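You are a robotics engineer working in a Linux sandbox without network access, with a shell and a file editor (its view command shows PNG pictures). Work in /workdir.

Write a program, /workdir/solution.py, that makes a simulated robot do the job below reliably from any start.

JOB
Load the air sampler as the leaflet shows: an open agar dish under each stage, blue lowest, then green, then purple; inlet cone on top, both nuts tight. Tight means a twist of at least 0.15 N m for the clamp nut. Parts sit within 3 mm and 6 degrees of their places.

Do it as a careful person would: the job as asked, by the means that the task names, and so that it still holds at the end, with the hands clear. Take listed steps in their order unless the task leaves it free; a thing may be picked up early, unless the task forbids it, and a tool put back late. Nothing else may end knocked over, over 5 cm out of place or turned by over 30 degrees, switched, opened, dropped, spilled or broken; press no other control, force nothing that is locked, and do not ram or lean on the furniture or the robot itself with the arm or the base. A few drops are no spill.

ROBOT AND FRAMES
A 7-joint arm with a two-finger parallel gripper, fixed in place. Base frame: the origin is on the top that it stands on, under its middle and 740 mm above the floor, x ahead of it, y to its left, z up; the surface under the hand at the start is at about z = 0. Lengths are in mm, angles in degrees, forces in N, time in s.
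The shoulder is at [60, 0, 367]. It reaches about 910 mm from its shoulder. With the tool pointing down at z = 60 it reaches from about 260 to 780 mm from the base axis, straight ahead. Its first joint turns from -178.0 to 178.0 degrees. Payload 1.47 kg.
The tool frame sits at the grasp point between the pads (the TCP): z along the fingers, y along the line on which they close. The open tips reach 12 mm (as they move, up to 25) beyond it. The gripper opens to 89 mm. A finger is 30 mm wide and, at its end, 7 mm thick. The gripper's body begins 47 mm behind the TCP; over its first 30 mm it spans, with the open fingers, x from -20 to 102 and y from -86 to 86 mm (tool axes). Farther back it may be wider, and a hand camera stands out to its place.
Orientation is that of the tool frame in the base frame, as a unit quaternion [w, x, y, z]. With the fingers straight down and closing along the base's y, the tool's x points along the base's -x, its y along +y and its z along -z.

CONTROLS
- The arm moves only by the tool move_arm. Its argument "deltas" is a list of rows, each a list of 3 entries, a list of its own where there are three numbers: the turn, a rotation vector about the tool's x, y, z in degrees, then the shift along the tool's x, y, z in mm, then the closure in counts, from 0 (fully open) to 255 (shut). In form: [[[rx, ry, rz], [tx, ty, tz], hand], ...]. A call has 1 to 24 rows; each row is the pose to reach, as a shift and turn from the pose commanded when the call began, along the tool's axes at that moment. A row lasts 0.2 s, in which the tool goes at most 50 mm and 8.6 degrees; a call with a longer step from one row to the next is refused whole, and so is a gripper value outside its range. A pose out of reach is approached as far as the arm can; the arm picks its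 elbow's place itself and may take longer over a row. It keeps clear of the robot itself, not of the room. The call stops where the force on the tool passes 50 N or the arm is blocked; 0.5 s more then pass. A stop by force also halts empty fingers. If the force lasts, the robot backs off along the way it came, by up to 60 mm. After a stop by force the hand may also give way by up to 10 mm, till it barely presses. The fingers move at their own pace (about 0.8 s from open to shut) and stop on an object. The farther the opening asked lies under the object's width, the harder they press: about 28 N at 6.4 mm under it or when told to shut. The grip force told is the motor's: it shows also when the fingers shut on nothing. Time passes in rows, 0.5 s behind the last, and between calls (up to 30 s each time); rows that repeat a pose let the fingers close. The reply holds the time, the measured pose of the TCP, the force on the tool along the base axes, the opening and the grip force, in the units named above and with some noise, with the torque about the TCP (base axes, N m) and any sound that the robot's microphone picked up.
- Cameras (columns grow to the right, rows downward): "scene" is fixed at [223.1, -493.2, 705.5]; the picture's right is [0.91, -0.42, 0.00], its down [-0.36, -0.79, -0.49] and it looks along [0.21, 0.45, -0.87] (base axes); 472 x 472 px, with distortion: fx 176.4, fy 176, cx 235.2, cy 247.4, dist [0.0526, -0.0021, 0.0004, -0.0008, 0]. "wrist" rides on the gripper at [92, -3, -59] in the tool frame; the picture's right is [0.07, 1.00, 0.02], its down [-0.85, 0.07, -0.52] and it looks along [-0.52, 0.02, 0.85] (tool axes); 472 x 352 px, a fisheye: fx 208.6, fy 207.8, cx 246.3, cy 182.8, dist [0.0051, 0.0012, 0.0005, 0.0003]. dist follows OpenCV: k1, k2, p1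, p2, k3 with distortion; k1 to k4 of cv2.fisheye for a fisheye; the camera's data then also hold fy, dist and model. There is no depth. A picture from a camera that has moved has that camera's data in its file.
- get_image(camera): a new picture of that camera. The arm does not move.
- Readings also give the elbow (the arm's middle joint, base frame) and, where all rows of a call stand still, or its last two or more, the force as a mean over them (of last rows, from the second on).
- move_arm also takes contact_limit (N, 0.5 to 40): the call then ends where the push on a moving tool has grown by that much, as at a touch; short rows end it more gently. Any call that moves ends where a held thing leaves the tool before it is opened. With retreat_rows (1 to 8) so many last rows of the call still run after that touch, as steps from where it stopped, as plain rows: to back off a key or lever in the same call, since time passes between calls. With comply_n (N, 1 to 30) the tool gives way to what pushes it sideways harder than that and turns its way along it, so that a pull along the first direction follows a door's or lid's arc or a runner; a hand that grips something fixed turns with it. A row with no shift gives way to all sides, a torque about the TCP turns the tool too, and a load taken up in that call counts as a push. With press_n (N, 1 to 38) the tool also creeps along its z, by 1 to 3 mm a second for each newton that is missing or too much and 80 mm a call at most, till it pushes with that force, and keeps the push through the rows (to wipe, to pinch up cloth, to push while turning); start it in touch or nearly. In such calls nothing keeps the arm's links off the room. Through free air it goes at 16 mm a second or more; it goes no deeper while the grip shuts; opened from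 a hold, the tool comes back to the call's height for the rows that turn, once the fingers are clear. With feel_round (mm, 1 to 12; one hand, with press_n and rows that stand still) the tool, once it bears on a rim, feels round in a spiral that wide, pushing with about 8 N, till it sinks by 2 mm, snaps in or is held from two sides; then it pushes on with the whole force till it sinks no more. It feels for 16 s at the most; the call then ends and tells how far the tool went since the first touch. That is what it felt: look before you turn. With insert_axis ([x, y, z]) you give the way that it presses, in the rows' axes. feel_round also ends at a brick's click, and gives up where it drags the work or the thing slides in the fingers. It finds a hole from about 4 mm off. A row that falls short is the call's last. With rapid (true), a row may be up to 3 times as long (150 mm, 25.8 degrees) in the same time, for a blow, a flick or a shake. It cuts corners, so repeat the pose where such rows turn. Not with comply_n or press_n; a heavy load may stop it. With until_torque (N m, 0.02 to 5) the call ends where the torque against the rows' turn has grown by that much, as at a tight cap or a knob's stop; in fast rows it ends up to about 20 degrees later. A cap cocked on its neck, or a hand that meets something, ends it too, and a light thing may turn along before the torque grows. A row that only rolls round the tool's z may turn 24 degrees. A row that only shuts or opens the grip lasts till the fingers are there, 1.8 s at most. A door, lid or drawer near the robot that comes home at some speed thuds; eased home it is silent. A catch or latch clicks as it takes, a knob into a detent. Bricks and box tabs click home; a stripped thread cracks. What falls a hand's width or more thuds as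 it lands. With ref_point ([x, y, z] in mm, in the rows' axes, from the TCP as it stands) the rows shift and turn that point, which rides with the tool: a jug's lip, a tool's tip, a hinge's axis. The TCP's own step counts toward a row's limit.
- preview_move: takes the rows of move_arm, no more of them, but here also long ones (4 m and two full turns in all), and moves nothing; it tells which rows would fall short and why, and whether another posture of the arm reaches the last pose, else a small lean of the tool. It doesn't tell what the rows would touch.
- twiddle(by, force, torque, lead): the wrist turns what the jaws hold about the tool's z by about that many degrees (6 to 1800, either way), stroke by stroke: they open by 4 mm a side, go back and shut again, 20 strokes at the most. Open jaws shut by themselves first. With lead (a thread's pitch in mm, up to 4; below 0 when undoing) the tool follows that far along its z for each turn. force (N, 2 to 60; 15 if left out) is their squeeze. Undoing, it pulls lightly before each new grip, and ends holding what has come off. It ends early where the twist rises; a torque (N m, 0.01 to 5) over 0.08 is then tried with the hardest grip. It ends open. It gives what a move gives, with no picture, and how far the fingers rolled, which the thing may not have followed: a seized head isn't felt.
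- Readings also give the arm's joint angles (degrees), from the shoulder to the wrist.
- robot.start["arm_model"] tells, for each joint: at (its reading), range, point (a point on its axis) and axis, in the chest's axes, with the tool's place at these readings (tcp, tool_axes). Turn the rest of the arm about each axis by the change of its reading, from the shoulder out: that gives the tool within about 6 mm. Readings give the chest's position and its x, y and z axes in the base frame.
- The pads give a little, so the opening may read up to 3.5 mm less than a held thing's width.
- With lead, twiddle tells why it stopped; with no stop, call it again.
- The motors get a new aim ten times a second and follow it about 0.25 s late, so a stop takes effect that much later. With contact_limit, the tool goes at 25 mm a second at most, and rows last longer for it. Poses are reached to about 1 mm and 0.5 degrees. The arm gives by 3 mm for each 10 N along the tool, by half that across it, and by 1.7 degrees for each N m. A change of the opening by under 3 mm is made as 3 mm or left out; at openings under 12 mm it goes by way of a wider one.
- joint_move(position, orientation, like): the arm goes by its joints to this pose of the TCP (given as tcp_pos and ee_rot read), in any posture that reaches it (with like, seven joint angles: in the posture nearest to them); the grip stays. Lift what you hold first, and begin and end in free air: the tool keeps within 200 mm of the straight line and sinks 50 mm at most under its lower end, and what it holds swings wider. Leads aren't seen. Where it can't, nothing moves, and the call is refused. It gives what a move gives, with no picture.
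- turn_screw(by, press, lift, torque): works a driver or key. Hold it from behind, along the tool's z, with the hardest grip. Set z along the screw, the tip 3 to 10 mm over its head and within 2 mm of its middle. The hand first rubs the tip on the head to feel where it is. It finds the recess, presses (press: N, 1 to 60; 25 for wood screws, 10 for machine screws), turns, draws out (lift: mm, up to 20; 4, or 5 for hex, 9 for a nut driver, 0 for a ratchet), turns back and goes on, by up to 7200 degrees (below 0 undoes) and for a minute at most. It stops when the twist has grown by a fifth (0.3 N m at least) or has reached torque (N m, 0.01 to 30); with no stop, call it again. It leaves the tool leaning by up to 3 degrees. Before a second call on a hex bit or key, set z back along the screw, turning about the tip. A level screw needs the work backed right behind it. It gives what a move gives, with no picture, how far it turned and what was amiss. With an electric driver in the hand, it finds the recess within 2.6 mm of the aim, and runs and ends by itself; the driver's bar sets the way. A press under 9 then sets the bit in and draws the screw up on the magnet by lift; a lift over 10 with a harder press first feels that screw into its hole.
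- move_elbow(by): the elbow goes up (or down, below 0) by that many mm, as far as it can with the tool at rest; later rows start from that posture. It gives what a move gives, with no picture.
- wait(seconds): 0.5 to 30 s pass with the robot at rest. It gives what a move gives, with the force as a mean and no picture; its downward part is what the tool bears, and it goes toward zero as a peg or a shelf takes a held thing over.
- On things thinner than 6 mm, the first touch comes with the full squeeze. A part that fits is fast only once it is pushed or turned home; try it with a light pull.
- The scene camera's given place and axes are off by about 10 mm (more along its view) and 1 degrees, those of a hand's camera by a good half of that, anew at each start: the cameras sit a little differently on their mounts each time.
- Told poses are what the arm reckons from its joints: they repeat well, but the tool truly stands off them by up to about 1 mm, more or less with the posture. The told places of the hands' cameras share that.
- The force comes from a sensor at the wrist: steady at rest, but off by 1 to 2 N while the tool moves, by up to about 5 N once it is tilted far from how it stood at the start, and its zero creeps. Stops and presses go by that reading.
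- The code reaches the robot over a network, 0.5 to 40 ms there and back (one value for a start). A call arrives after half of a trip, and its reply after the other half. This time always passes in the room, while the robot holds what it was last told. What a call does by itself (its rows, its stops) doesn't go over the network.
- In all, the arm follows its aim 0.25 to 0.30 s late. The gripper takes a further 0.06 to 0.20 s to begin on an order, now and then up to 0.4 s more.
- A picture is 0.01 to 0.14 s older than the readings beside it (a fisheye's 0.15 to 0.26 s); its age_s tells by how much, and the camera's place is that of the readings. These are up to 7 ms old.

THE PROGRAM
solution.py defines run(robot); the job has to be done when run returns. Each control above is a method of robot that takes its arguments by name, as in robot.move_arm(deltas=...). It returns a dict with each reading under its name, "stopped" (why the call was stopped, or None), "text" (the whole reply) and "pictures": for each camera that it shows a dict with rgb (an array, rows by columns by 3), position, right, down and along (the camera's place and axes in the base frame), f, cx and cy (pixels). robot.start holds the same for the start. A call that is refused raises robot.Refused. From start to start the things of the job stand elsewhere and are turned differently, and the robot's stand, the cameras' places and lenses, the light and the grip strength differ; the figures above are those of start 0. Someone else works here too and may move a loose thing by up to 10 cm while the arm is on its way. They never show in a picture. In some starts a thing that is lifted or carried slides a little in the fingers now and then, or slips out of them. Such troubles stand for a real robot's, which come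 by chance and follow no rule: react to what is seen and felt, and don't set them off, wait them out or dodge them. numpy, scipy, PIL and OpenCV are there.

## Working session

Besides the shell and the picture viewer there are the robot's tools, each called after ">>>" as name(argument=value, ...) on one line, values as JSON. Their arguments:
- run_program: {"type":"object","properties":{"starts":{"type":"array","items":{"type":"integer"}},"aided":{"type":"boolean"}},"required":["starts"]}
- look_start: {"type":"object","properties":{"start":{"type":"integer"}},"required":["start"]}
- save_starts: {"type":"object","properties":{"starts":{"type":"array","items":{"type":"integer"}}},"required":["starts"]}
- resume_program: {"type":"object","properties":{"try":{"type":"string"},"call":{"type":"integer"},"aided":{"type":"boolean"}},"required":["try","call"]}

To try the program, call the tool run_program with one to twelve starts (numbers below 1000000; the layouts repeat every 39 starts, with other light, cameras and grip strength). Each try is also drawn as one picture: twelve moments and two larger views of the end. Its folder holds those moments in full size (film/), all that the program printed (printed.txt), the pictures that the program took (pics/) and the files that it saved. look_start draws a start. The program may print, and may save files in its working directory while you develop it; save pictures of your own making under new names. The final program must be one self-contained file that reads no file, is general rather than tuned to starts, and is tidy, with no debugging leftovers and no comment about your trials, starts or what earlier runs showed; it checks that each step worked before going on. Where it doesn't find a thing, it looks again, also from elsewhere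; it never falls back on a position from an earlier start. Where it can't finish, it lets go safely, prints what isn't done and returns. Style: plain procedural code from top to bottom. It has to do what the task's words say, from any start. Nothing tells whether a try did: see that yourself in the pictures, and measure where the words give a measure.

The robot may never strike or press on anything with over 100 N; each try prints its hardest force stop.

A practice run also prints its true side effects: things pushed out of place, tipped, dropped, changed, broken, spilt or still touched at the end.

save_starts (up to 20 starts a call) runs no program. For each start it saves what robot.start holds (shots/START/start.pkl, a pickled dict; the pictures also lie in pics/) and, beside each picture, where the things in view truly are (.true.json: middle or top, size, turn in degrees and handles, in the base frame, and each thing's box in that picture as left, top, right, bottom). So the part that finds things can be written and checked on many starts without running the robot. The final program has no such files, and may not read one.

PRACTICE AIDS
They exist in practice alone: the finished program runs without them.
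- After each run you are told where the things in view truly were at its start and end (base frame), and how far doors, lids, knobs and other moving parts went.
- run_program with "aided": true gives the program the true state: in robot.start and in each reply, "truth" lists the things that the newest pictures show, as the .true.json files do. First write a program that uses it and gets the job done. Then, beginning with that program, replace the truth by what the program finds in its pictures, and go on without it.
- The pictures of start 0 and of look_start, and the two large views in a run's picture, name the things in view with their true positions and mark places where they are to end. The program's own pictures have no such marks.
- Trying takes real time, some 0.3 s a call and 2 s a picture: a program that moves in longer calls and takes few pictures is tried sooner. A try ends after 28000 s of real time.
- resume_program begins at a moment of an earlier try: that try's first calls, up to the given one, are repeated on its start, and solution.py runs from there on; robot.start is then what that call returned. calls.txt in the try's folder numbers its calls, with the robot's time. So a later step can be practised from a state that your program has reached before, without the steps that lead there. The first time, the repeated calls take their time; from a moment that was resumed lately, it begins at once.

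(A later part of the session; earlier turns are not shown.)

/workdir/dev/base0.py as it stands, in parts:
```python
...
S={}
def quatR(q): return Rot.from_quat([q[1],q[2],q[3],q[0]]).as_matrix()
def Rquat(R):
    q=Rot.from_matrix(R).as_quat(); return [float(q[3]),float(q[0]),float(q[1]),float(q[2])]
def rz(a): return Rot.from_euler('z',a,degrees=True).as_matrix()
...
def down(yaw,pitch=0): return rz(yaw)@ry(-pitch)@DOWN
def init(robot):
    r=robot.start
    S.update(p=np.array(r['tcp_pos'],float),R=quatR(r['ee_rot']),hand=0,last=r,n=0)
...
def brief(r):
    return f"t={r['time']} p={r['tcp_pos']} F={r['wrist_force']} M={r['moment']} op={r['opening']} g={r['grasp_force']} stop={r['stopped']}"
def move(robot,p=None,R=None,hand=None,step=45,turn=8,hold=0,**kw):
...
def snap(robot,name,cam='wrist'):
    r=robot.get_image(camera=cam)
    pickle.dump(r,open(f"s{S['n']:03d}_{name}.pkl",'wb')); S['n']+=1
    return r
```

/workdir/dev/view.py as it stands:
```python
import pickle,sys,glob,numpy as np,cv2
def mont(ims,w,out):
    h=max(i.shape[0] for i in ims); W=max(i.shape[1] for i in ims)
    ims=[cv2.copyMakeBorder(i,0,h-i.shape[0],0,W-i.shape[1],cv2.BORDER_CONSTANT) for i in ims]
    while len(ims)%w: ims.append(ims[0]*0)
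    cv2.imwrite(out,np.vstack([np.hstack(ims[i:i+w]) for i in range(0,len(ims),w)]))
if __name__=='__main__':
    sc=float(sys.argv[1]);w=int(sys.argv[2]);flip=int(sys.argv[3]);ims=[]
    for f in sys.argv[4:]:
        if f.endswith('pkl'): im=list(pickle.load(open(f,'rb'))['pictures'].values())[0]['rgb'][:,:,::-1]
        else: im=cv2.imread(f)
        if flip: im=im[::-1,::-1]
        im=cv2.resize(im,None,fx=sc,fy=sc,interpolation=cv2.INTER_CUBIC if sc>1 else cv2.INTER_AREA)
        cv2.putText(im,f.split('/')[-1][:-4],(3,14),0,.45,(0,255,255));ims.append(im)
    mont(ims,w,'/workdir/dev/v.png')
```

View /workdir/dev/v1.png

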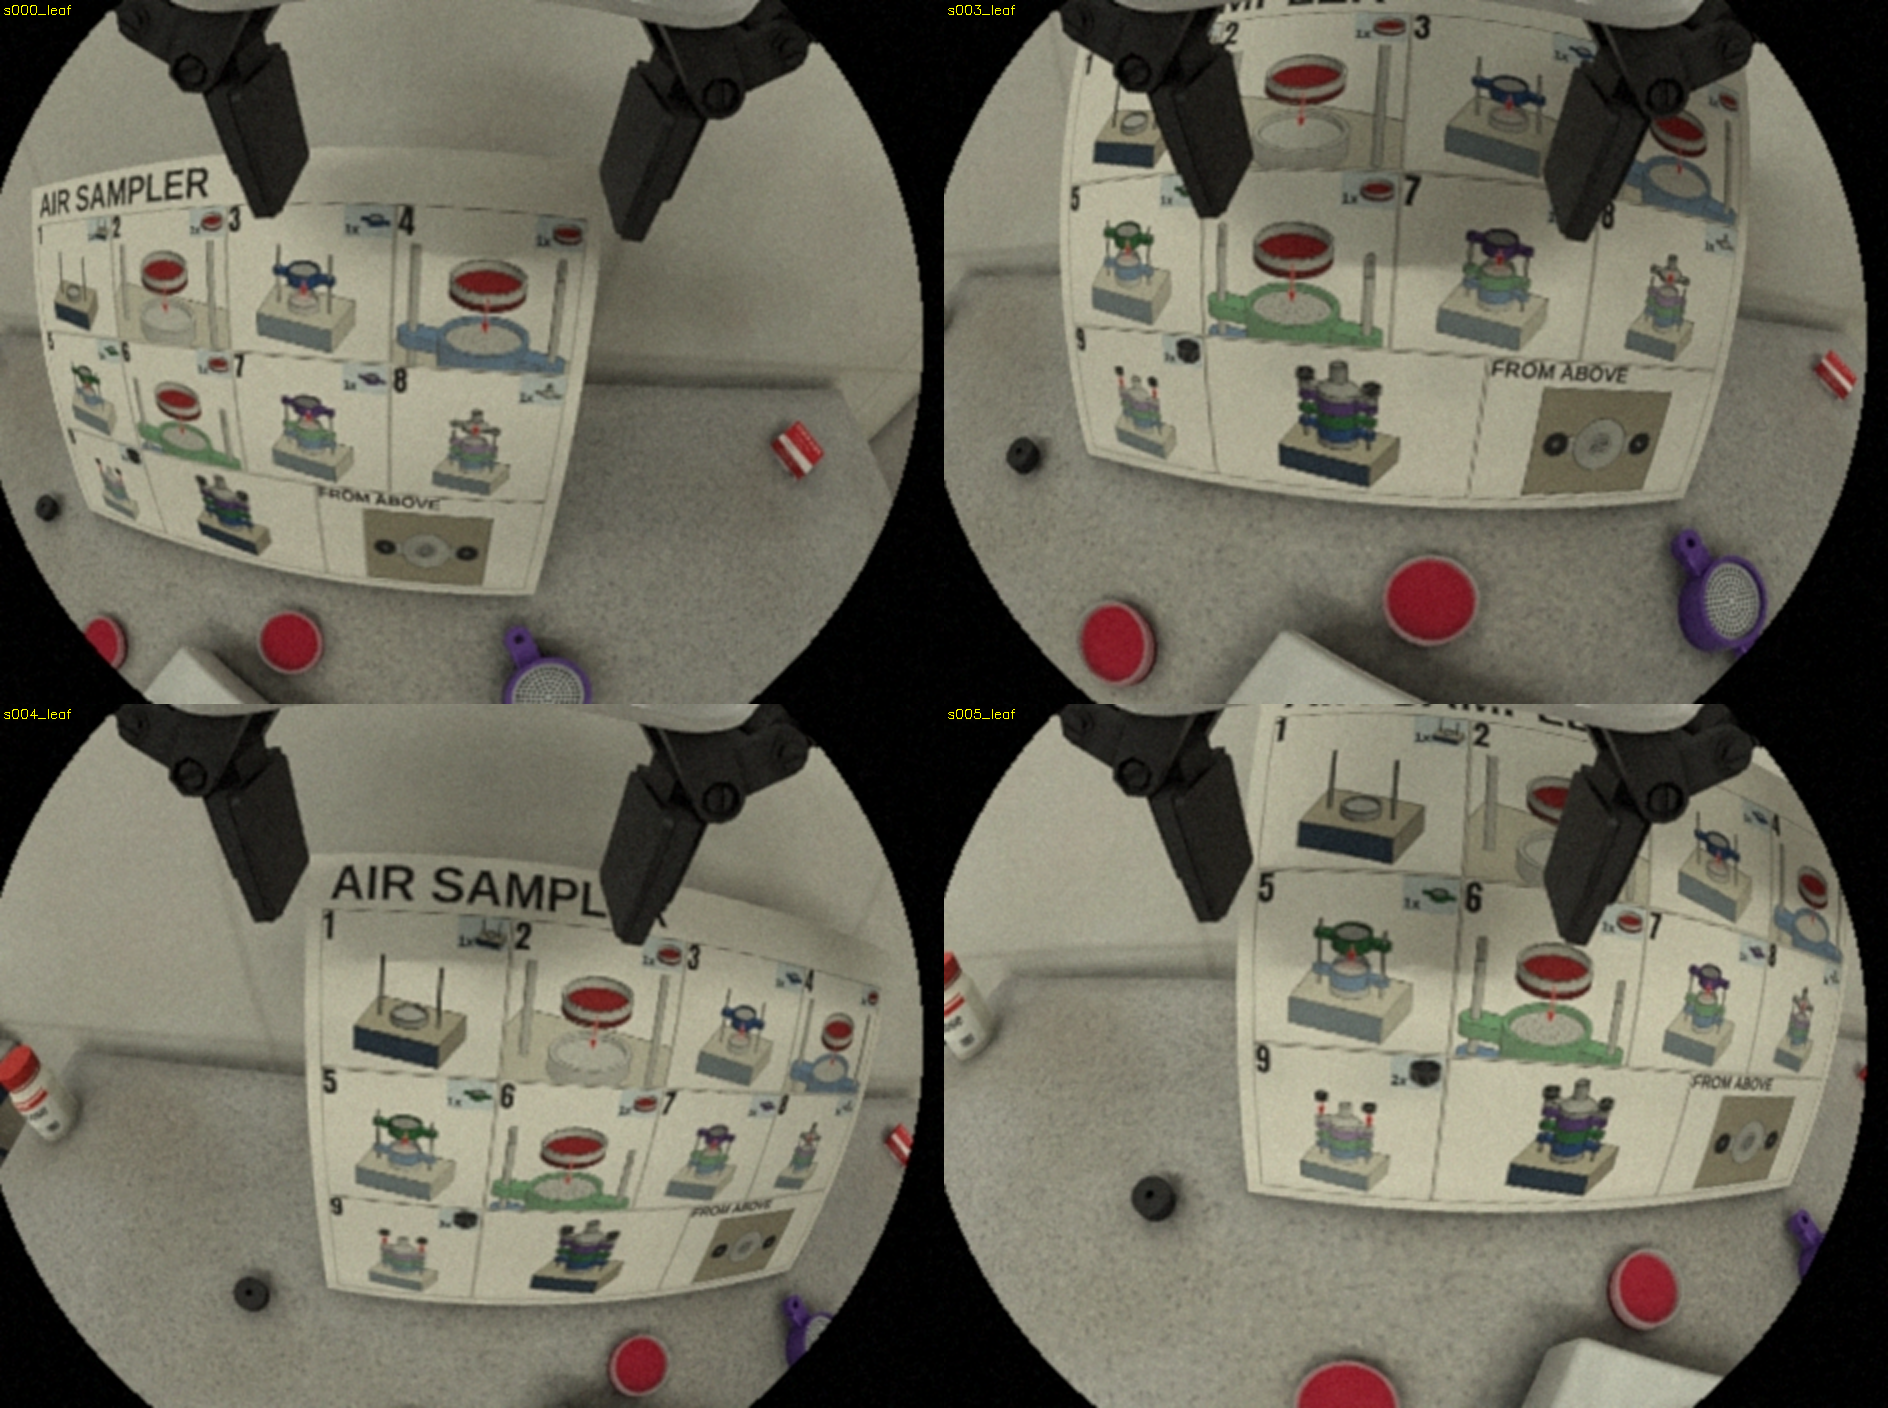

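View /workdir/dev/v.png

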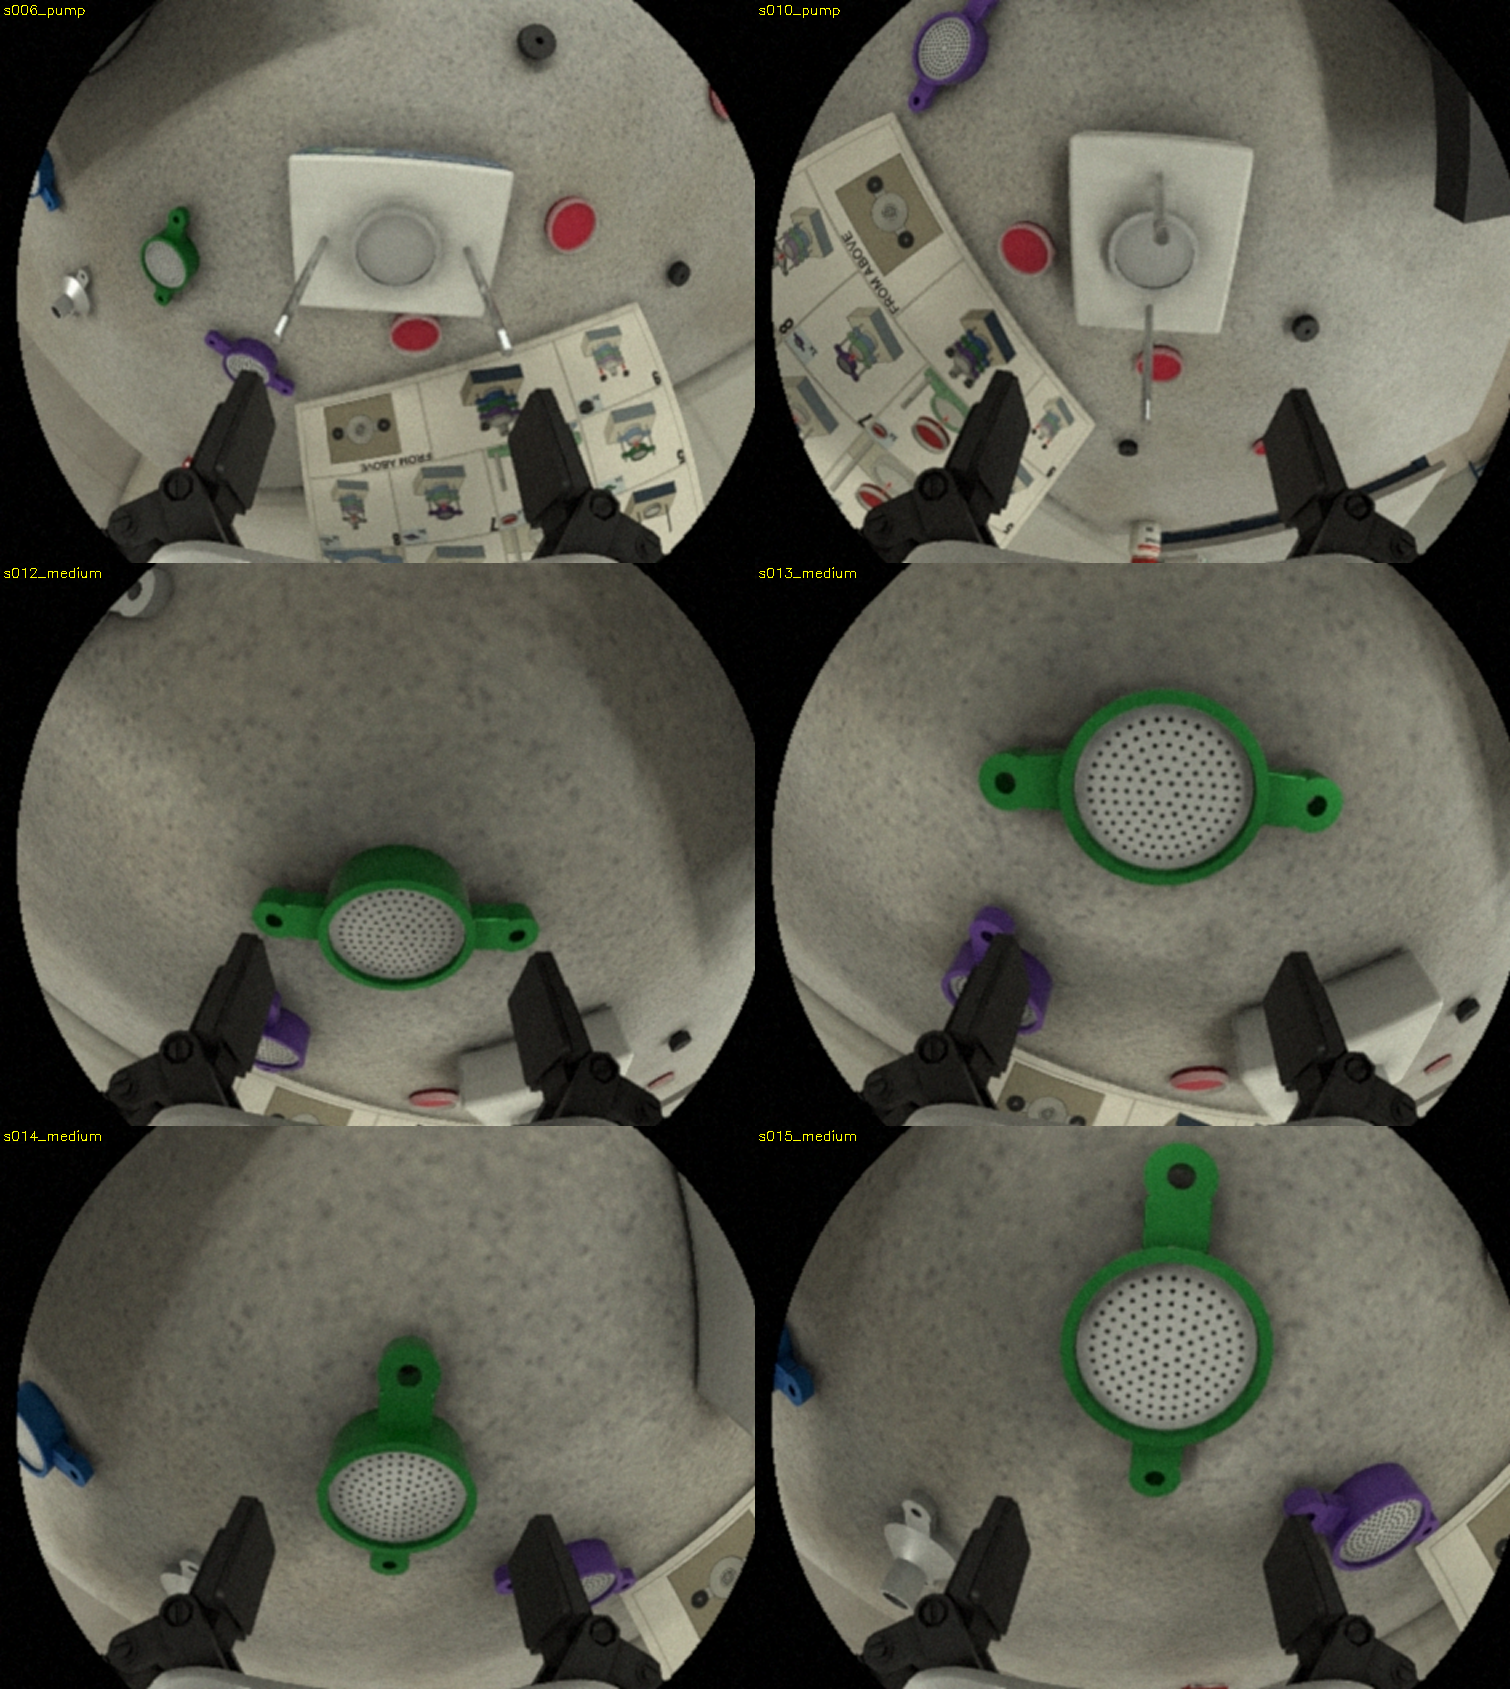

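```bash
cd /workdir; cat > dev/kin0.py <<'E'
ARM={}
def rotm(axis,deg):
    return Rot.from_rotvec(np.multiply.outer(np.radians(deg),axis)).as_matrix()
def init_arm(start):
    m=start['arm_model']; C=np.array(start['chest position']); 
    P=np.array(m['point']+[m['tcp']])+C; A=np.array(m['axis']); A/=np.linalg.norm(A,axis=1)[:,None]; R=np.array(m['tool_axes']).T
    for i in range(6,-1,-1):
        M=rotm(A[i],-m['at'][i]); P[i+1:]=(P[i+1:]-P[i])@M.T+P[i]; A[i+1:]=A[i+1:]@M.T; R=M@R
    ARM.update(P=P,A=A,R=R,lim=np.array(m['range']))
def fk(q):
    P,A=ARM['P'],ARM['A']; M=np.eye(3); pts=[P[0]]; ax=[]
    for i in range(7):
        ax.append(M@A[i]); M=M@rotm(A[i],q[i]); pts.append(pts[-1]+M@(P[i+1]-P[i]))
    return np.array(pts),np.array(ax),M@ARM['R']
def ik(p,R,q0,it=60):
    q=np.array(q0,float)
    for _ in range(it):
        pts,ax,Rc=fk(q)
        e=np.r_[p-pts[-1],Rot.from_matrix(R@Rc.T).as_rotvec()*200]
        if np.linalg.norm(e)<.05: break
        J=np.vstack([np.cross(ax,pts[-1]-pts[:7]).T,ax.T*200]); J[:,2]=0
        dq=np.degrees(J.T@np.linalg.solve(J@J.T+100*np.eye(6),e)); dq*=min(1,20/np.abs(dq).max())
        q+=dq; q[6]=(q[6]+180)%360-180
        q[:6]=np.clip(q,*ARM['lim'].T)[:6]
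    return q,np.linalg.norm(e)
def seed(p,flip=False):
    return [np.degrees(np.arctan2(p[1],p[0]-60)),0,0,130,0,50,0]
def jmove(robot,p,R,q=None):
    p=np.array(p,float)
    if q is None: q,e=ik(p,R,seed(p))
    try: r=robot.joint_move(position=list(map(float,p)),orientation=Rquat(R),like=list(map(float,q)))
    except robot.Refused as x:
        print('REFUSED',x,p,np.round(q)); return None
    S['last']=r; S['p']=p; S['R']=R
    print('jmove',brief(r),'like',np.round(q),'got',r['joint angles']); return r
E
cat dev/base0.py dev/kin0.py > dev/t.py; cat >> dev/t.py <<'E'
np.set_printoptions(suppress=True,precision=3)
for s in (0,1,2,5):
    d=pickle.load(open(f'shots/{s}/start.pkl','rb')); init_arm(d); print(ARM['P'].round(1).tolist(),ARM['A'].round(3).tolist(),ARM['R'].round(3).tolist(),d['chest position'])
for yaw in (0,45,90,135,180,-90):
    print(yaw,ik(np.array([400,0,100.]),down(yaw),seed([400,0,0])))
for s in range(39):
    d=pickle.load(open(f'shots/{s}/start.pkl','rb')); w=d['pictures']['wrist']; R=quatR(d['ee_rot'])
    print(s,(R.T@(w['position']-d['tcp_pos'])).round(1),R.T@w['along'],R.T@w['right'],w['f'],w['cx'],w['cy'],w['dist'],w['age_s'])
E
python3 dev/t.py
```

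```text
[[60.2, 0.1, 367.2], [60.2, 0.1, 367.2], [60.3, 0.1, 660.2], [112.7, 0.0, 660.2], [35.2, 0.0, 1002.7], [35.2, 0.0, 1002.7], [-40.8, 0.1, 1099.7], [-40.8, 0.1, 1249.5]] [[0.0, 0.0, 1.0], [0.0, 1.0, 0.0], [0.0, 0.0, 1.0], [0.0, 1.0, -0.0], [0.0, 0.0, 1.0], [0.0, 1.0, -0.0], [0.0, -0.0, 1.0]] [[-1.0, -0.0, 0.0], [0.0, -1.0, -0.0], [0.0, -0.0, 1.0]] [0.2, 0.1, 367.2]
[[60.1, 0.1, 366.9], [60.1, 0.1, 366.9], [60.1, 0.1, 659.9], [112.7, 0.1, 659.9], [35.3, 0.1, 1002.4], [35.3, 0.1, 1002.4], [-40.7, 0.1, 1099.3], [-40.6, 0.1, 1249.1]] [[0.0, 0.0, 1.0], [0.0, 1.0, 0.0], [0.0, -0.0, 1.0], [-0.0, 1.0, 0.0], [0.0, 0.0, 1.0], [0.0, 1.0, 0.0], [0.0, 0.0, 1.0]] [[-1.0, -0.0, 0.0], [0.0, -1.0, 0.0], [0.0, 0.0, 1.0]] [0.1, 0.1, 366.9]
[[60.1, 0.0, 366.9], [60.1, 0.0, 366.9], [60.1, 0.0, 659.9], [112.6, 0.0, 659.9], [35.1, -0.0, 1002.4], [35.1, -0.0, 1002.4], [-40.9, -0.1, 1099.4], [-40.9, -0.1, 1249.2]] [[0.0, 0.0, 1.0], [0.0, 1.0, 0.0], [0.0, 0.0, 1.0], [-0.0, 1.0, 0.0], [-0.0, -0.0, 1.0], [0.0, 1.0, 0.0], [0.0, -0.0, 1.0]] [[-1.0, -0.0, 0.0], [0.0, -1.0, -0.0], [0.0, -0.0, 1.0]] [0.1, -0.0, 366.9]
[[60.1, 0.1, 367.0], [60.1, 0.1, 367.0], [60.1, 0.1, 660.0], [112.6, 0.1, 660.1], [35.2, 0.1, 1002.6], [35.2, 0.1, 1002.6], [-40.8, 0.1, 1099.6], [-40.7, 0.0, 1249.4]] [[0.0, 0.0, 1.0], [-0.0, 1.0, 0.0], [0.0, 0.0, 1.0], [-0.0, 1.0, 0.0], [0.0, -0.0, 1.0], [-0.0, 1.0, 0.0], [0.0, -0.0, 1.0]] [[-1.0, -0.0, 0.0], [0.0, -1.0, -0.0], [0.0, -0.0, 1.0]] [0.1, 0.1, 367.0]
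0 (array([  -0.027,    7.186,    0.   ,  155.647,   -0.029,   17.165,
       -179.995]), np.float64(0.028593845093179644))
45 (array([ -0.035,   7.193,   0.   , 155.636,   0.02 ,  17.17 , 134.948]), np.float64(0.0230856631412805))
90 (array([ -0.034,   7.203,   0.   , 155.621,   0.013,  17.175,  89.955]), np.float64(0.016326832638494222))
135 (array([ -0.025,   7.209,   0.   , 155.612,   0.006,  17.178,  44.973]), np.float64(0.008638045393022707))
180 (array([ -0.012,   7.209,   0.   , 155.613,  -0.002,  17.178,  -0.007]), np.float64(0.0008800245562954793))
-90 (array([ -0.005,   7.191,   0.   , 155.639,  -0.017,  17.169, -89.985]), np.float64(0.016391363323047695))
0 [ 92.   -3.  -59.7] [-0.524  0.02   0.852] [0.067 0.998 0.017] 208.6 246.3 182.8 [0.005 0.001 0.001 0.   ] 0.231
1 [ 84.    2.  -57.9] [-0.456  0.055  0.888] [ 0.091  0.996 -0.015] 219.8 231.3 174.3 [-0.017  0.011  0.003 -0.   ] 0.218
2 [ 88.1  -2.3 -62.9] [-0.457 -0.048  0.888] [-0.045  0.999  0.031] 225.7 221.8 173.2 [-0.022  0.003  0.004 -0.   ] 0.245
3 [ 86.5   1.2 -63.4] [-0.535 -0.049  0.844] [-0.085  0.996  0.004] 229.7 237.8 172.5 [-0.057  0.    -0.     0.   ] 0.165
4 [ 89.4   2.7 -58.6] [-0.57  -0.035  0.821] [-0.041  0.999  0.014] 198.5 236.7 182.5 [ 0.037  0.012 -0.001  0.001] 0.208
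5 [ 91.9  -2.5 -59. ] [-0.557  0.035  0.83 ] [ 0.033  0.999 -0.02 ] 203.2 240.1 177.1 [0.049 0.016 0.001 0.   ] 0.23
6 [ 91.6  -3.4 -62.1] [-0.483  0.01   0.875] [0.083 0.996 0.035] 211.2 232.1 186.6 [-0.016  0.009  0.002  0.   ] 0.23
7 [ 93.7  -1.4 -63.8] [-0.55   0.004  0.835] [-0.082  0.995 -0.059] 205.8 244.2 179.4 [ 0.012  0.018  0.    -0.001] 0.221
8 [ 93.    1.7 -60.4] [-0.465 -0.027  0.885] [0.041 0.998 0.053] 219.1 236.7 169.5 [-0.004  0.014  0.001  0.001] 0.177
9 [ 90.2   4.8 -62.4] [-0.543 -0.047  0.838] [0.029 0.997 0.075] 219.6 228.1 176.6 [-0.009  0.002  0.003 -0.   ] 0.202
10 [ 90.3  -5.4 -56.8] [-0.536  0.064  0.842] [ 0.01   0.998 -0.069] 213.4 229.8 178.1 [-0.005 -0.002 -0.002  0.001] 0.233
11 [ 90.8   1.9 -60.2] [-0.476  0.012  0.88 ] [-0.066  0.997 -0.049] 213.6 241.1 167.5 [-0.035  0.017  0.002  0.   ] 0.184
12 [ 85.8   3.  -58.9] [-0.571  0.005  0.821] [-0.054  0.998 -0.043] 206.4 235.7 171.8 [ 0.018 -0.002  0.002 -0.   ] 0.175
13 [ 83.5  -1.9 -59.8] [-0.575 -0.036  0.818] [0.032 0.997 0.066] 211.7 229.4 165.4 [-0.017  0.024  0.     0.001] 0.184
14 [ 86.3   0.4 -59.7] [-0.48  -0.053  0.876] [0.031 0.996 0.077] 212.4 225.3 176.2 [-0.01   0.004 -0.001  0.   ] 0.196
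15 [ 87.3   3.2 -63.6] [-0.465  0.023  0.885] [ 0.04   0.999 -0.004] 214.6 231.5 174.9 [0.032 0.013 0.002 0.001] 0.228
16 [ 89.1  -2.  -60.7] [-0.466  0.047  0.884] [ 0.045  0.999 -0.029] 219.7 233.2 168.6 [-0.018  0.021  0.003  0.001] 0.193
17 [ 85.3  -5.2 -61.4] [-0.461  0.062  0.885] [ 0.018  0.998 -0.061] 201.5 245.0 177.7 [0.026 0.007 0.001 0.001] 0.245
18 [ 83.8   4.4 -56.5] [-0.494 -0.04   0.868] [-0.05   0.999  0.018] 201.5 229.9 175.6 [ 0.023  0.012  0.001 -0.001] 0.257
19 [ 89.5   3.8 -63.3] [-0.575 -0.036  0.817] [0.021 0.998 0.058] 222.9 234.7 167.4 [ 0.017  0.002  0.001 -0.   ] 0.218
20 [ 88.3   2.5 -56.7] [-0.52  -0.021  0.854] [0.003 1.    0.026] 216.4 250.2 171.2 [0.016 0.015 0.002 0.   ] 0.184
21 [ 89.2  -5.1 -61. ] [-0.584  0.064  0.809] [-0.045  0.993 -0.111] 212.9 225.0 171.1 [0.031 0.016 0.002 0.001] 0.185
22 [ 94.3  -6.7 -63.3] [-0.501 -0.063  0.863] [-0.     0.997  0.072] 226.0 236.6 178.5 [ 0.008 -0.001 -0.001 -0.001] 0.202
23 [ 91.2  -5.  -59.8] [-0.499  0.036  0.866] [0.091 0.996 0.011] 218.9 231.8 173.5 [ 0.008  0.019  0.002 -0.001] 0.228
24 [ 85.6   4.8 -59.1] [-0.518  0.009  0.855] [-0.076  0.995 -0.056] 222.9 236.1 175.1 [-0.024  0.021  0.001 -0.   ] 0.224
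25 [ 95.6  -0.2 -60. ] [-0.579  0.038  0.815] [-0.033  0.997 -0.07 ] 197.2 241.9 170.8 [ 0.029  0.02  -0.     0.001] 0.223
26 [ 85.   -2.2 -56.9] [-0.565  0.032  0.825] [ 0.001  0.999 -0.038] 219.1 238.9 173.3 [0.025 0.009 0.002 0.   ] 0.222
27 [ 91.7   1.  -59.1] [-0.506 -0.054  0.861] [0.002 0.998 0.064] 203.8 237.8 165.5 [0.008 0.018 0.003 0.   ] 0.17
28 [ 90.5   2.4 -59.8] [-0.489  0.006  0.872] [ 0.003  1.    -0.005] 222.3 232.1 178.8 [-0.005  0.022  0.002 -0.   ] 0.225
29 [ 94.4   1.7 -63.5] [-0.505 -0.051  0.862] [-0.056  0.998  0.026] 222.8 243.3 182.9 [-0.043  0.025 -0.001 -0.   ] 0.165
30 [ 91.6  -4.9 -63.2] [-0.578  0.011  0.816] [-0.001  1.    -0.014] 218.9 237.5 185.2 [-0.037  0.022  0.002 -0.   ] 0.225
31 [ 90.9  -2.9 -58.7] [-0.583  0.059  0.81 ] [ 0.071  0.997 -0.022] 214.9 230.5 173.8 [-0.024  0.013  0.     0.001] 0.173
32 [ 88.8   2.5 -60.7] [-0.5    0.044  0.865] [-0.033  0.997 -0.07 ] 203.7 225.3 174.5 [0.019 0.008 0.003 0.   ] 0.175
33 [ 91.3   5.6 -63. ] [-0.56   0.035  0.828] [0.099 0.995 0.025] 213.2 236.5 167.5 [-0.016  0.022  0.003  0.   ] 0.209
34 [ 88.6  -4.1 -57. ] [-0.494 -0.033  0.869] [-0.016  1.     0.029] 208.1 223.3 178.2 [ 0.004  0.007 -0.001  0.   ] 0.188
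35 [ 86.7  -0.4 -60.6] [-0.534 -0.037  0.845] [-0.039  0.999  0.019] 229.7 234.4 173.2 [-0.018  0.009  0.003  0.001] 0.204
36 [ 89.8  -6.  -61. ] [-0.524  0.05   0.85 ] [-0.01   0.998 -0.065] 216.7 234.1 186.3 [ 0.014  0.016 -0.     0.001] 0.202
37 [ 89.3   6.2 -61.3] [-0.498  0.025  0.867] [ 0.042  0.999 -0.005] 207.3 227.4 173.4 [ 0.04   0.012 -0.001  0.   ] 0.224
38 [ 88.6   4.6 -62.5] [-0.486 -0.034  0.874] [-0.078  0.997 -0.005] 207.7 247.1 180.3 [-0.004  0.008  0.003  0.001] 0.184
```

```bash
cd /workdir; cat dev/base0.py dev/kin0.py > solution.py; cat >> solution.py <<'E'
def run(robot):
    init(robot); init_arm(robot.start)
    move(robot,[420,0,400])
    jmove(robot,[400,-150,380],down(150))
    # cone views
    c=np.array([319,-217,25.])
    for yaw,pitch,back,z in ((150,0,0,200),(150,-25,-20,130),(200,0,-40,100),(250,0,-40,100),(290,0,-40,100),(200,0,-40,100),(111,0,-40,100),(60,0,-40,100),(21,0,-70,90),(111,0,0,120),(111,20,50,70),(150,20,50,70),(201,25,50,50),(150,0,0,150)):
        p=c-rz(yaw)@[back,0,0]; p[2]=z
        move(robot,p,down(yaw,pitch)); snap(robot,'cone')
    # table touch
    move(robot,[450,-300,150],down(150))
    for h in (0,60,85,115,150,180,255):
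        move(robot,[450,-300,35],down(150),hand=h,hold=4); snap(robot,f'hand{h}')
        r=move(robot,[450,-300,0],step=2,contact_limit=3); print('TOUCH',h,brief(r))
        r=robot.wait(seconds=0.5); print('   ',brief(r))
    move(robot,[450,-300,100],down(150),hand=0)
    for k in range(3):
        r=robot.wait(seconds=0.5); print('   ',brief(r))
    for k in range(6):
        move(robot,S['p']+[.3,0,0])
    for k in range(6):
        move(robot,S['p']-[.3,0,0])
    # gripper before scene camera
    sc=robot.start['pictures']['scene']; 
    g=sc['position']+sc['along']*150-sc['down']*90
    print('g',g)
    for yaw in (65,110,155,200,245):
        move(robot,g+[30,60,-40],down(yaw)); snap(robot,f'grip{yaw}','scene')
    move(robot,[400,-100,380],down(200))
    move(robot,[352,216,330],down(252))
    c=np.array([352,216,0.])
    for yaw,pitch,back,z in ((252,0,0,200),(297,0,0,190),(342,0,0,200),(342,0,-40,190),(342,0,-80,190),(342,0,0,150),(342,20,-20,170),(342,0,0,120),(342,0,0,200),(252,0,0,250),(162,0,0,220),(162,0,-50,190),(117,0,-30,190),(72,0,0,190)):
        p=c-rz(yaw)@[back,0,0]; p[2]=z
        move(robot,p,down(yaw,pitch),hand=255 if yaw==342 else 0); snap(robot,'pump')
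    for c,n in (([229,350],'nut'),([268,570],'dish')):
        move(robot,[c[0],c[1],220],down(160))
        for yaw,pitch,back,z in ((160,0,0,50),(160,0,-60,45),(160,-20,-30,45),(160,0,0,50),(160,20,-10,30),(160,0,0,50),(250,0,-60,45),(160,0,0,150)):
            p=np.r_[c,0]-rz(yaw)@[back,0,0]; p[2]=z
            move(robot,p,down(yaw,pitch)); snap(robot,n)
    for a in (80,40,0,-40,-80):
        move(robot,np.array([60,0,0])+rz(a)@[330,0,250],down(a+180)); snap(robot,'base')
E
```

```text
(no output)
```

>>> run_program(starts=[0])

```text
start 0: the program ran to its end; ended at 166 s after 159 calls; force stops 0; side effects: none; picture: runs/004_start0/film.png
truly, at the start (base frame, mm): blood agar dish middle [466.0, 207.0, 6.0], turned -144.0 degrees; fine sieve stage middle [153.0, -168.0, 12.0], turned 15.0 degrees; blood agar dish middle [268.0, 570.0, 6.0], turned -140.0 degrees; medium sieve stage middle [325.0, -6.0, 12.0], turned 134.0 degrees; blood agar dish middle [384.0, 365.0, 6.0], turned -75.0 degrees; coarse sieve stage middle [467.0, 19.0, 12.0], turned 33.0 degrees; inlet cone middle [319.0, -217.0, 25.0], turned 111.0 degrees; clamp nut middle [461.0, 508.0, 8.0], turned 85.0 degrees; clamp nut middle [229.0, 350.0, 8.0], turned -16.0 degrees; sampler pump middle [352.0, 216.0, 78.0], turned -108.0 degrees; leaflet middle [614.0, 259.0, 132.0], turned -82.0 degrees
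truly, at the end (base frame, mm): blood agar dish middle [466.0, 207.0, 6.0], turned -144.0 degrees; fine sieve stage middle [153.0, -168.0, 12.0], turned 15.0 degrees; blood agar dish middle [268.0, 570.0, 6.0], turned -140.0 degrees; medium sieve stage middle [325.0, -6.0, 12.0], turned 134.0 degrees; blood agar dish middle [384.0, 365.0, 6.0], turned -75.0 degrees; coarse sieve stage middle [467.0, 19.0, 12.0], turned 33.0 degrees; inlet cone middle [319.0, -217.0, 25.0], turned 111.0 degrees; clamp nut middle [229.0, 350.0, 8.0], turned -16.0 degrees
, 91.0, -4.0, 57.1, 92.3] []
moved t=141.3 p=[265.8, 569.9, 51.1] F=[-0.1, -0.1, -0.2] M=[0.03, -0.01, 0.0] op=88.7 g=0.0 stop=None err [-2.2 -0.1  1.1] [ 0.19  0.43 -0.42] [67.8, 49.3, 2.8, 92.5, -4.1, 38.1, 92.4] []
moved t=142.3 p=[210.6, 590.0, 45.6] F=[0.5, -0.1, 0.0] M=[0.03, 0.07, 0.02] op=88.7 g=0.1 stop=None err [-1.  -0.5  0.6] [0.29 0.3  0.15] [73.4, 50.5, 2.7, 91.3, -4.0, 38.1, 98.4] []
moved t=143.5 p=[238.8, 580.3, 45.5] F=[0.1, -0.4, -0.7] M=[0.04, -0.02, 0.02] op=88.7 g=0.1 stop=None err [-1.   0.   0.5] [-0.13 -0.1   0.09] [87.0, 53.5, -10.7, 87.5, -15.7, 44.4, 112.1] []
moved t=145.5 p=[264.8, 570.6, 50.1] F=[-0.1, -0.2, -0.1] M=[0.04, -0.01, 0.0] op=88.7 g=0.0 stop=None err [-3.2  0.6  0.1] [ 0.25  0.07 -0.19] [68.0, 49.5, 2.7, 92.3, -3.5, 38.1, 92.3] []
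moved t=146.9 p=[256.2, 573.6, 30.4] F=[-0.2, -0.3, 0.8] M=[0.03, -0.07, -0.01] op=88.7 g=0.0 stop=None err [-2.4  0.2  0.4] [ 0.09  0.33 -0.38] [51.8, 55.4, 17.1, 89.3, 8.7, 39.4, 74.9] []
moved t=148.1 p=[266.8, 569.2, 50.9] F=[0.0, 0.0, 0.1] M=[0.0, -0.01, 0.0] op=88.7 g=0.1 stop=None err [-1.2 -0.8  0.9] [ 0.23 -0.04  0.04] [67.9, 49.2, 2.5, 92.6, -3.1, 37.9, 91.9] []
moved t=151.1 p=[244.7, 514.6, 46.1] F=[0.0, -0.2, 0.0] M=[0.03, 0.0, -0.01] op=88.7 g=0.1 stop=None err [-2.8  1.   1.1] [-0.1   0.35 -0.05] [51.2, 43.8, 19.4, 108.1, -25.8, 32.1, 17.5] []
moved t=154.1 p=[265.0, 570.1, 150.5] F=[-0.1, -0.2, -0.2] M=[0.03, -0.02, 0.02] op=88.7 g=0.0 stop=None err [-3.   0.1  0.5] [ 0.23 -0.04 -0.19] [66.4, 38.0, 4.6, 93.6, -3.8, 48.4, 92.4] []
moved t=158.1 p=[115.7, 325.0, 250.1] F=[-0.1, -0.1, 0.0] M=[0.03, -0.03, 0.0] op=88.7 g=0.1 stop=None err [-1.6  0.   0.1] [ 0.01  0.16 -0.1 ] [63.1, -22.5, 17.1, 151.7, 8.4, 50.0, -6.6] []
moved t=160.1 p=[311.9, 211.7, 250.5] F=[0.0, 0.0, -0.1] M=[0.01, -0.01, 0.0] op=88.7 g=0.0 stop=None err [-0.9 -0.4  0.5] [-0.12  0.32  0.12] [38.5, -21.8, 1.6, 152.0, 0.6, 49.4, -0.3] []
moved t=162.0 p=[388.7, -0.3, 250.7] F=[0.0, 0.0, 0.0] M=[0.02, -0.01, 0.01] op=88.7 g=0.0 stop=None err [-1.3 -0.3  0.7] [ 0.23  0.34 -0.11] [14.1, -22.5, -14.3, 151.9, -6.8, 49.9, 5.1] []
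moved t=164.0 p=[312.0, -212.2, 250.0] F=[-0.1, 0.1, -0.1] M=[0.01, -0.02, 0.01] op=88.7 g=0.0 stop=None err [-0.8 -0.1  0. ] [ 0.36 -0.01 -0.12] [-9.0, -24.8, -31.1, 151.3, -15.5, 51.3, 12.1] []
moved t=165.8 p=[116.7, -325.2, 249.1] F=[0.2, 0.5, -0.2] M=[-0.05, 0.03, -0.01] op=88.7 g=0.1 stop=None err [-0.6 -0.2 -0.9] [0.32 0.03 0.02] [-34.2, -29.7, -45.3, 150.6, -25.4, 53.9, 20.1] []
```

```bash
cd /workdir; R=runs/004_start0; grep -E -A1 "TOUCH" $R/printed.txt | cut -c1-150;  grep -E "jmove|REFUSED" $R/printed.txt; grep -m1 -A14 STOP $R/printed.txt; awk '/TOUCH 255/{f=1} f' $R/printed.txt | head -45 | sed -e 's/F=.*stop=//' | cut -c1-170; python3 dev/view.py 1.3 3 0 $R/s*grip*.pkl; cp dev/v.png dev/v1.png;  python3 dev/view.py 1.3 3 1 $R/s0{02,06,08,09,10,12}*.pkl $R/s*hand{0,60,85,150,180,255}.pkl
```

```text
TOUCH 0 t=41.9 p=[450.3, -299.5, 11.8] F=[-0.4, -0.3, 0.6] M=[0.02, -0.04, 0.01] op=88.7 g=0.2 stop=stopped in row 14: the force on the tool changed b
    t=42.9 p=[450.4, -299.4, 11.9] F=[-0.3, 0.0, 0.3] M=[0.02, -0.04, 0.01] op=88.7 g=0.6 stop=None
--
TOUCH 60 t=47.1 p=[449.5, -300.9, 19.1] F=[-0.5, 0.2, 0.5] M=[-0.01, -0.05, 0.01] op=68.0 g=0.0 stop=stopped in row 10: the force on the tool changed 
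    t=48.2 p=[449.6, -300.9, 19.1] F=[-0.3, -0.2, 0.4] M=[0.01, -0.03, 0.01] op=68.0 g=0.1 stop=None
--
TOUCH 85 t=52.1 p=[450.6, -299.6, 21.1] F=[-0.3, 0.4, 0.5] M=[-0.04, -0.01, 0.0] op=58.8 g=0.4 stop=stopped in row 9: the force on the tool changed by
    t=53.1 p=[450.7, -299.7, 21.2] F=[-0.3, 0.2, 0.2] M=[-0.03, -0.02, 0.0] op=58.8 g=0.3 stop=None
--
TOUCH 115 t=57.0 p=[450.2, -300.1, 22.9] F=[-0.2, -0.2, 0.6] M=[0.04, -0.01, 0.02] op=49.0 g=0.0 stop=stopped in row 9: the force on the tool changed 
    t=58.0 p=[450.2, -299.9, 22.9] F=[0.1, -0.2, 0.3] M=[0.02, 0.0, 0.01] op=49.0 g=0.0 stop=None
--
TOUCH 150 t=61.7 p=[449.4, -299.9, 24.3] F=[0.1, -0.3, 0.7] M=[0.03, -0.01, 0.0] op=36.7 g=0.0 stop=stopped in row 7: the force on the tool changed by
    t=62.7 p=[449.3, -299.8, 24.3] F=[0.0, -0.2, 0.7] M=[0.03, -0.01, 0.01] op=36.7 g=0.0 stop=None
--
TOUCH 180 t=66.3 p=[449.8, -300.1, 24.8] F=[0.0, -0.3, 0.4] M=[0.01, -0.02, 0.0] op=25.8 g=0.1 stop=stopped in row 7: the force on the tool changed by
    t=67.3 p=[449.7, -300.0, 24.8] F=[0.0, -0.1, 0.2] M=[0.01, -0.02, 0.0] op=25.8 g=0.2 stop=None
--
TOUCH 255 t=71.0 p=[450.2, -300.2, 24.1] F=[-0.2, 0.0, 0.1] M=[-0.01, -0.01, 0.01] op=0.0 g=22.4 stop=stopped in row 7: the force on the tool changed 
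    t=72.0 p=[450.2, -300.2, 24.1] F=[0.0, 0.0, -0.1] M=[0.01, -0.01, 0.01] op=0.0 g=22.3 stop=None
jmove t=5.2 p=[399.5, -150.1, 379.8] F=[0.1, 0.4, 0.1] M=[-0.05, 0.0, 0.0] op=88.7 g=0.0 stop=None like [-24. -21.   0. 129.   0.  72.   6.] got [-24.0, -20.7, 0.1, 128.8, 0.1, 71.8, 6.1]
STOP time: 41.9
tcp_pos: [450.3, -299.5, 11.8]
ee_rot: [0.001, 0.966, -0.259, 0.001]
wrist_force: [-0.4, -0.3, 0.6]
moment: [0.02, -0.04, 0.01]
opening: 88.7
grasp_force: 0.2
joint angles: [95.2, -56.6, -133.9, 114.9, -67.1, 40.8, 35.8]
elbow: [122.0, -260.1, 498.0]
joints allow a turn about the tool's z of: [170.0, -210.0]
chest position: [0.2, 0.1, 367.2]
chest axes: [[1.0, 0.0, 0.0], [0.0, 1.0, 0.0], [0.0, 0.0, 1.0]]
stopped in row 14: the force on the tool changed by as much as was asked; the commanded pose now lies on the row's line, as far along as the tool got
TOUCH 0 t=41.9 p=[450.3, -299.5, 11.8] F=[-0.4, -0.3, 0.6] M=[0.02, -0.04, 0.01] op=88.7 g=0.2 stop=stopped in row 14: the force on the tool changed by as much as was asked; the commanded pose now lies on the row's line, as far along as the tool got
    t=42.9 p=[450.4, -299.4, 11.9] F=[-0.3, 0.0, 0.3] M=[0.02, -0.04, 0.01] op=88.7 g=0.6 stop=None
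TOUCH 255 t=71.0 p=[450.2, -300.2, 24.1] stopped in row 7: the force on the tool changed by as much as was asked; the commanded pose now lies on the row's line, as far al
    t=72.0 p=[450.2, -300.2, 24.1] None
moved t=73.0 p=[449.1, -299.3, 99.9] None err [-0.9  0.7 -0.1] [ 0.03  0.11 -0.34] [86.2, -47.7, -121.4, 119.4, -57.9, 48.1, 30.4] []
    t=74.0 p=[449.5, -299.2, 99.7] None
    t=75.0 p=[449.5, -299.3, 99.7] None
    t=76.0 p=[449.5, -299.3, 99.7] None
moved t=76.8 p=[449.5, -299.3, 99.7] None err [-0.8  0.7 -0.3] [ 0.17  0.19 -0.2 ] [86.2, -47.8, -121.4, 119.4, -58.0, 48.1, 30.5] []
moved t=77.6 p=[450.5, -299.6, 99.5] None err [-0.1  0.4 -0.5] [ 0.17  0.19 -0.2 ] [86.4, -47.9, -121.5, 119.1, -57.9, 48.2, 30.5] []
moved t=78.4 p=[450.5, -299.5, 99.5] None err [-0.4  0.5 -0.5] [ 0.17  0.19 -0.2 ] [86.4, -47.9, -121.5, 119.2, -57.9, 48.2, 30.5] []
moved t=79.1 p=[450.5, -299.6, 99.6] None err [-0.7  0.4 -0.4] [ 0.17  0.19 -0.2 ] [86.4, -47.9, -121.5, 119.2, -57.9, 48.2, 30.5] []
moved t=79.9 p=[451.8, -299.1, 99.6] None err [ 0.3  0.9 -0.4] [ 0.17  0.19 -0.2 ] [86.6, -48.0, -121.5, 119.0, -57.9, 48.2, 30.6] []
moved t=80.7 p=[451.8, -299.0, 99.6] None err [-0.   1.  -0.4] [ 0.17  0.19 -0.2 ] [86.6, -48.0, -121.5, 119.0, -57.9, 48.2, 30.6] []
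moved t=81.4 p=[451.8, -299.1, 99.6] None err [ 0.3  0.9 -0.4] [ 0.17  0.19 -0.2 ] [86.6, -48.0, -121.5, 119.0, -57.9, 48.2, 30.6] []
moved t=82.2 p=[451.8, -299.1, 99.6] None err [ 0.6  0.9 -0.4] [ 0.17  0.19 -0.2 ] [86.6, -48.0, -121.5, 119.0, -57.9, 48.2, 30.6] []
moved t=83.0 p=[450.6, -299.4, 100.5] None err [-0.3  0.6  0.5] [ 0.17  0.19 -0.2 ] [86.3, -47.8, -121.3, 119.2, -57.8, 48.2, 30.5] []
moved t=83.8 p=[450.6, -299.4, 100.3] None err [0.  0.6 0.3] [ 0.17  0.19 -0.2 ] [86.3, -47.8, -121.3, 119.2, -57.8, 48.2, 30.5] []
moved t=84.5 p=[450.6, -299.4, 100.4] None err [0.3 0.6 0.4] [ 0.17  0.19 -0.2 ] [86.3, -47.8, -121.3, 119.2, -57.8, 48.2, 30.5] []
moved t=85.3 p=[449.6, -299.1, 100.2] None err [-0.4  0.9  0.2] [ 0.17  0.19 -0.2 ] [86.1, -47.7, -121.3, 119.4, -57.9, 48.1, 30.5] []
g [ 286.718 -354.792  619.493]
moved t=88.3 p=[315.2, -295.1, 578.7] None err [-1.5 -0.3 -0.8] [-0. -0.  0.] [21.8, -19.9, -52.4, 84.6, -16.4, 107.2, 81.2] []
moved t=90.1 p=[315.2, -295.6, 578.9] None err [-1.5 -0.8 -0.6] [ 0.25 -0.04 -0.2 ] [32.7, -25.6, -56.2, 84.0, -22.2, 109.4, 41.4] []
moved t=91.9 p=[315.4, -295.1, 579.1] None err [-1.3 -0.3 -0.4] [ 0.25  0.06 -0.18] [44.5, -34.1, -56.8, 82.9, -30.6, 113.9, 4.1] []
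moved t=93.7 p=[315.3, -295.1, 579.2] None err [-1.4 -0.3 -0.3] [ 0.19  0.27 -0.15] [54.1, -42.3, -54.5, 81.6, -38.7, 119.5, -33.8] []
moved t=95.5 p=[315.3, -295.3, 579.5] None err [-1.4 -0.5  0. ] [-0.18  0.29 -0.25] [62.4, -49.7, -50.5, 80.3, -46.4, 125.7, -72.8] []
moved t=97.7 p=[398.6, -100.0, 380.2] None err [-1.4  0.   0.2] [ 0.25 -0.07 -0.15] [55.4, -47.8, -52.1, 129.0, -35.6, 86.1, -2.6] []
moved t=99.8 p=[349.6, 216.6, 330.7] None err [-2.4  0.6  0.7] [-0.09 -0.07 -0.02] [89.8, -31.3, -45.9, 136.1, -23.7, 68.6, -14.6] []
moved t=101.0 p=[350.5, 216.3, 200.8] None err [-1.5  0.3  0.8] [ 0.25  0.04 -0.18] [98.3, -16.9, -62.8, 148.2, -22.5, 42.0, -18.5] []
moved t=102.8 p=[350.4, 216.0, 190.5] None err [-1.6  0.   0.5] [ 0.1  -0.06 -0.23] [107.6, -20.1, -72.8, 148.2, -29.4, 41.9, -58.6] []
moved t=104.6 p=[350.6, 216.3, 200.5] None err [-1.4  0.3  0.5] [-0.1   0.13 -0.39] [111.6, -30.3, -75.8, 146.7, -40.1, 49.0, -95.6] []
moved t=105.4 p=[389.2, 203.8, 190.0] None err [-0.8  0.2  0. ] [-0.1   0.13 -0.17] [118.2, -29.4, -86.9, 142.1, -41.1, 47.8, -100.0] []
moved t=106.2 p=[426.6, 191.5, 190.4] None err [-1.5  0.2  0.4] [-0.1   0.13 -0.17] [123.1, -30.4, -94.6, 136.6, -41.5, 49.1, -104.2] []
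moved t=107.2 p=[350.2, 215.8, 150.5] None err [-1.8 -0.2  0.5] [-0.13 -0.1  -0.17] [125.4, -26.3, -93.3, 148.3, -44.6, 39.0, -93.1] []
moved t=108.5 p=[369.7, 209.7, 170.2] None err [-1.3 -0.1  0.2] [-0.38  0.   -0.06] [109.8, -13.5, -73.1, 152.8, -60.7, 33.4, -73.7] []
moved t=109.9 p=[350.8, 216.8, 120.5] None err [-1.2  0.8  0.5] [-0.13 -0.1  -0.17] [140.5, -22.0, -109.9, 148.6, -43.3, 30.9, -94.2] []
moved t=110.9 p=[350.4, 216.1, 200.2] None err [-1.6  0.1  0.2] [-0.24 -0.08 -0.05] [108.6, -26.0, -73.1, 147.4, -35.5, 46.3, -98.7] []
moved t=113.9 p=[350.1, 215.9, 250.9] None err [-1.9 -0.1  0.9] [-0.13  0.19 -0.02] [86.7, -22.4, -49.0, 145.1, -21.4, 51.9, -18.5] []
moved t=116.9 p=[350.7, 216.3, 220.8] None err [-1.3  0.3  0.8] [-0.02 -0.11  0.06] [71.6, -13.3, -35.3, 147.6, -11.0, 43.9, 63.0] []
moved t=117.9 p=[302.7, 231.1, 190.9] None err [-1.7 -0.4  0.9] [-0.11  0.02 -0.17] [72.8, -13.5, -30.4, 154.6, -11.2, 37.7, 69.8] []
moved t=119.7 p=[336.7, 242.9, 190.5] None err [-1.7  0.2  0.5] [-0.06 -0.1  -0.23] [66.8, -6.2, -25.9, 148.5, -4.4, 37.1, 107.3] []
moved t=121.5 p=[350.4, 216.1, 190.2] None err [-1.6  0.1  0.2] [ 0.07 -0.09  0.14] [64.7, -7.6, -28.6, 149.8, -6.0, 37.0, 149.2] []
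moved t=124.3 p=[226.5, 349.6, 220.1] None err [-2.5 -0.4  0.1] [ 0.19  0.43 -0.08] [81.2, -6.6, -16.5, 143.3, -3.3, 42.8, 87.1] []
moved t=125.7 p=[227.3, 350.0, 50.3] None err [-1.7  0.   0.3] [0.06 0.34 0.04] [79.3, 24.0, -11.1, 144.1, 19.3, 12.9, 70.3] []
moved t=126.7 p=[171.0, 370.0, 44.9] None err [-1.6 -0.5 -0.1] [0.15 0.21 0.04] [87.3, 24.9, -10.2, 144.2, 19.9, 11.8, 78.6] []
moved t=128.2 p=[199.3, 360.0, 45.9] None err [-1.5 -0.3  0.9] [-0.07  0.02 -0.13] [117.1, 32.5, -36.6, 142.7, -2.8, 15.4, 106.9] []
moved t=129.4 p=[227.8, 350.2, 50.8] None err [-1.2  0.2  0.8] [ 0.17  0.32 -0.08] [73.5, 23.4, -6.8, 144.5, 11.4, 12.2, 76.0] []
```

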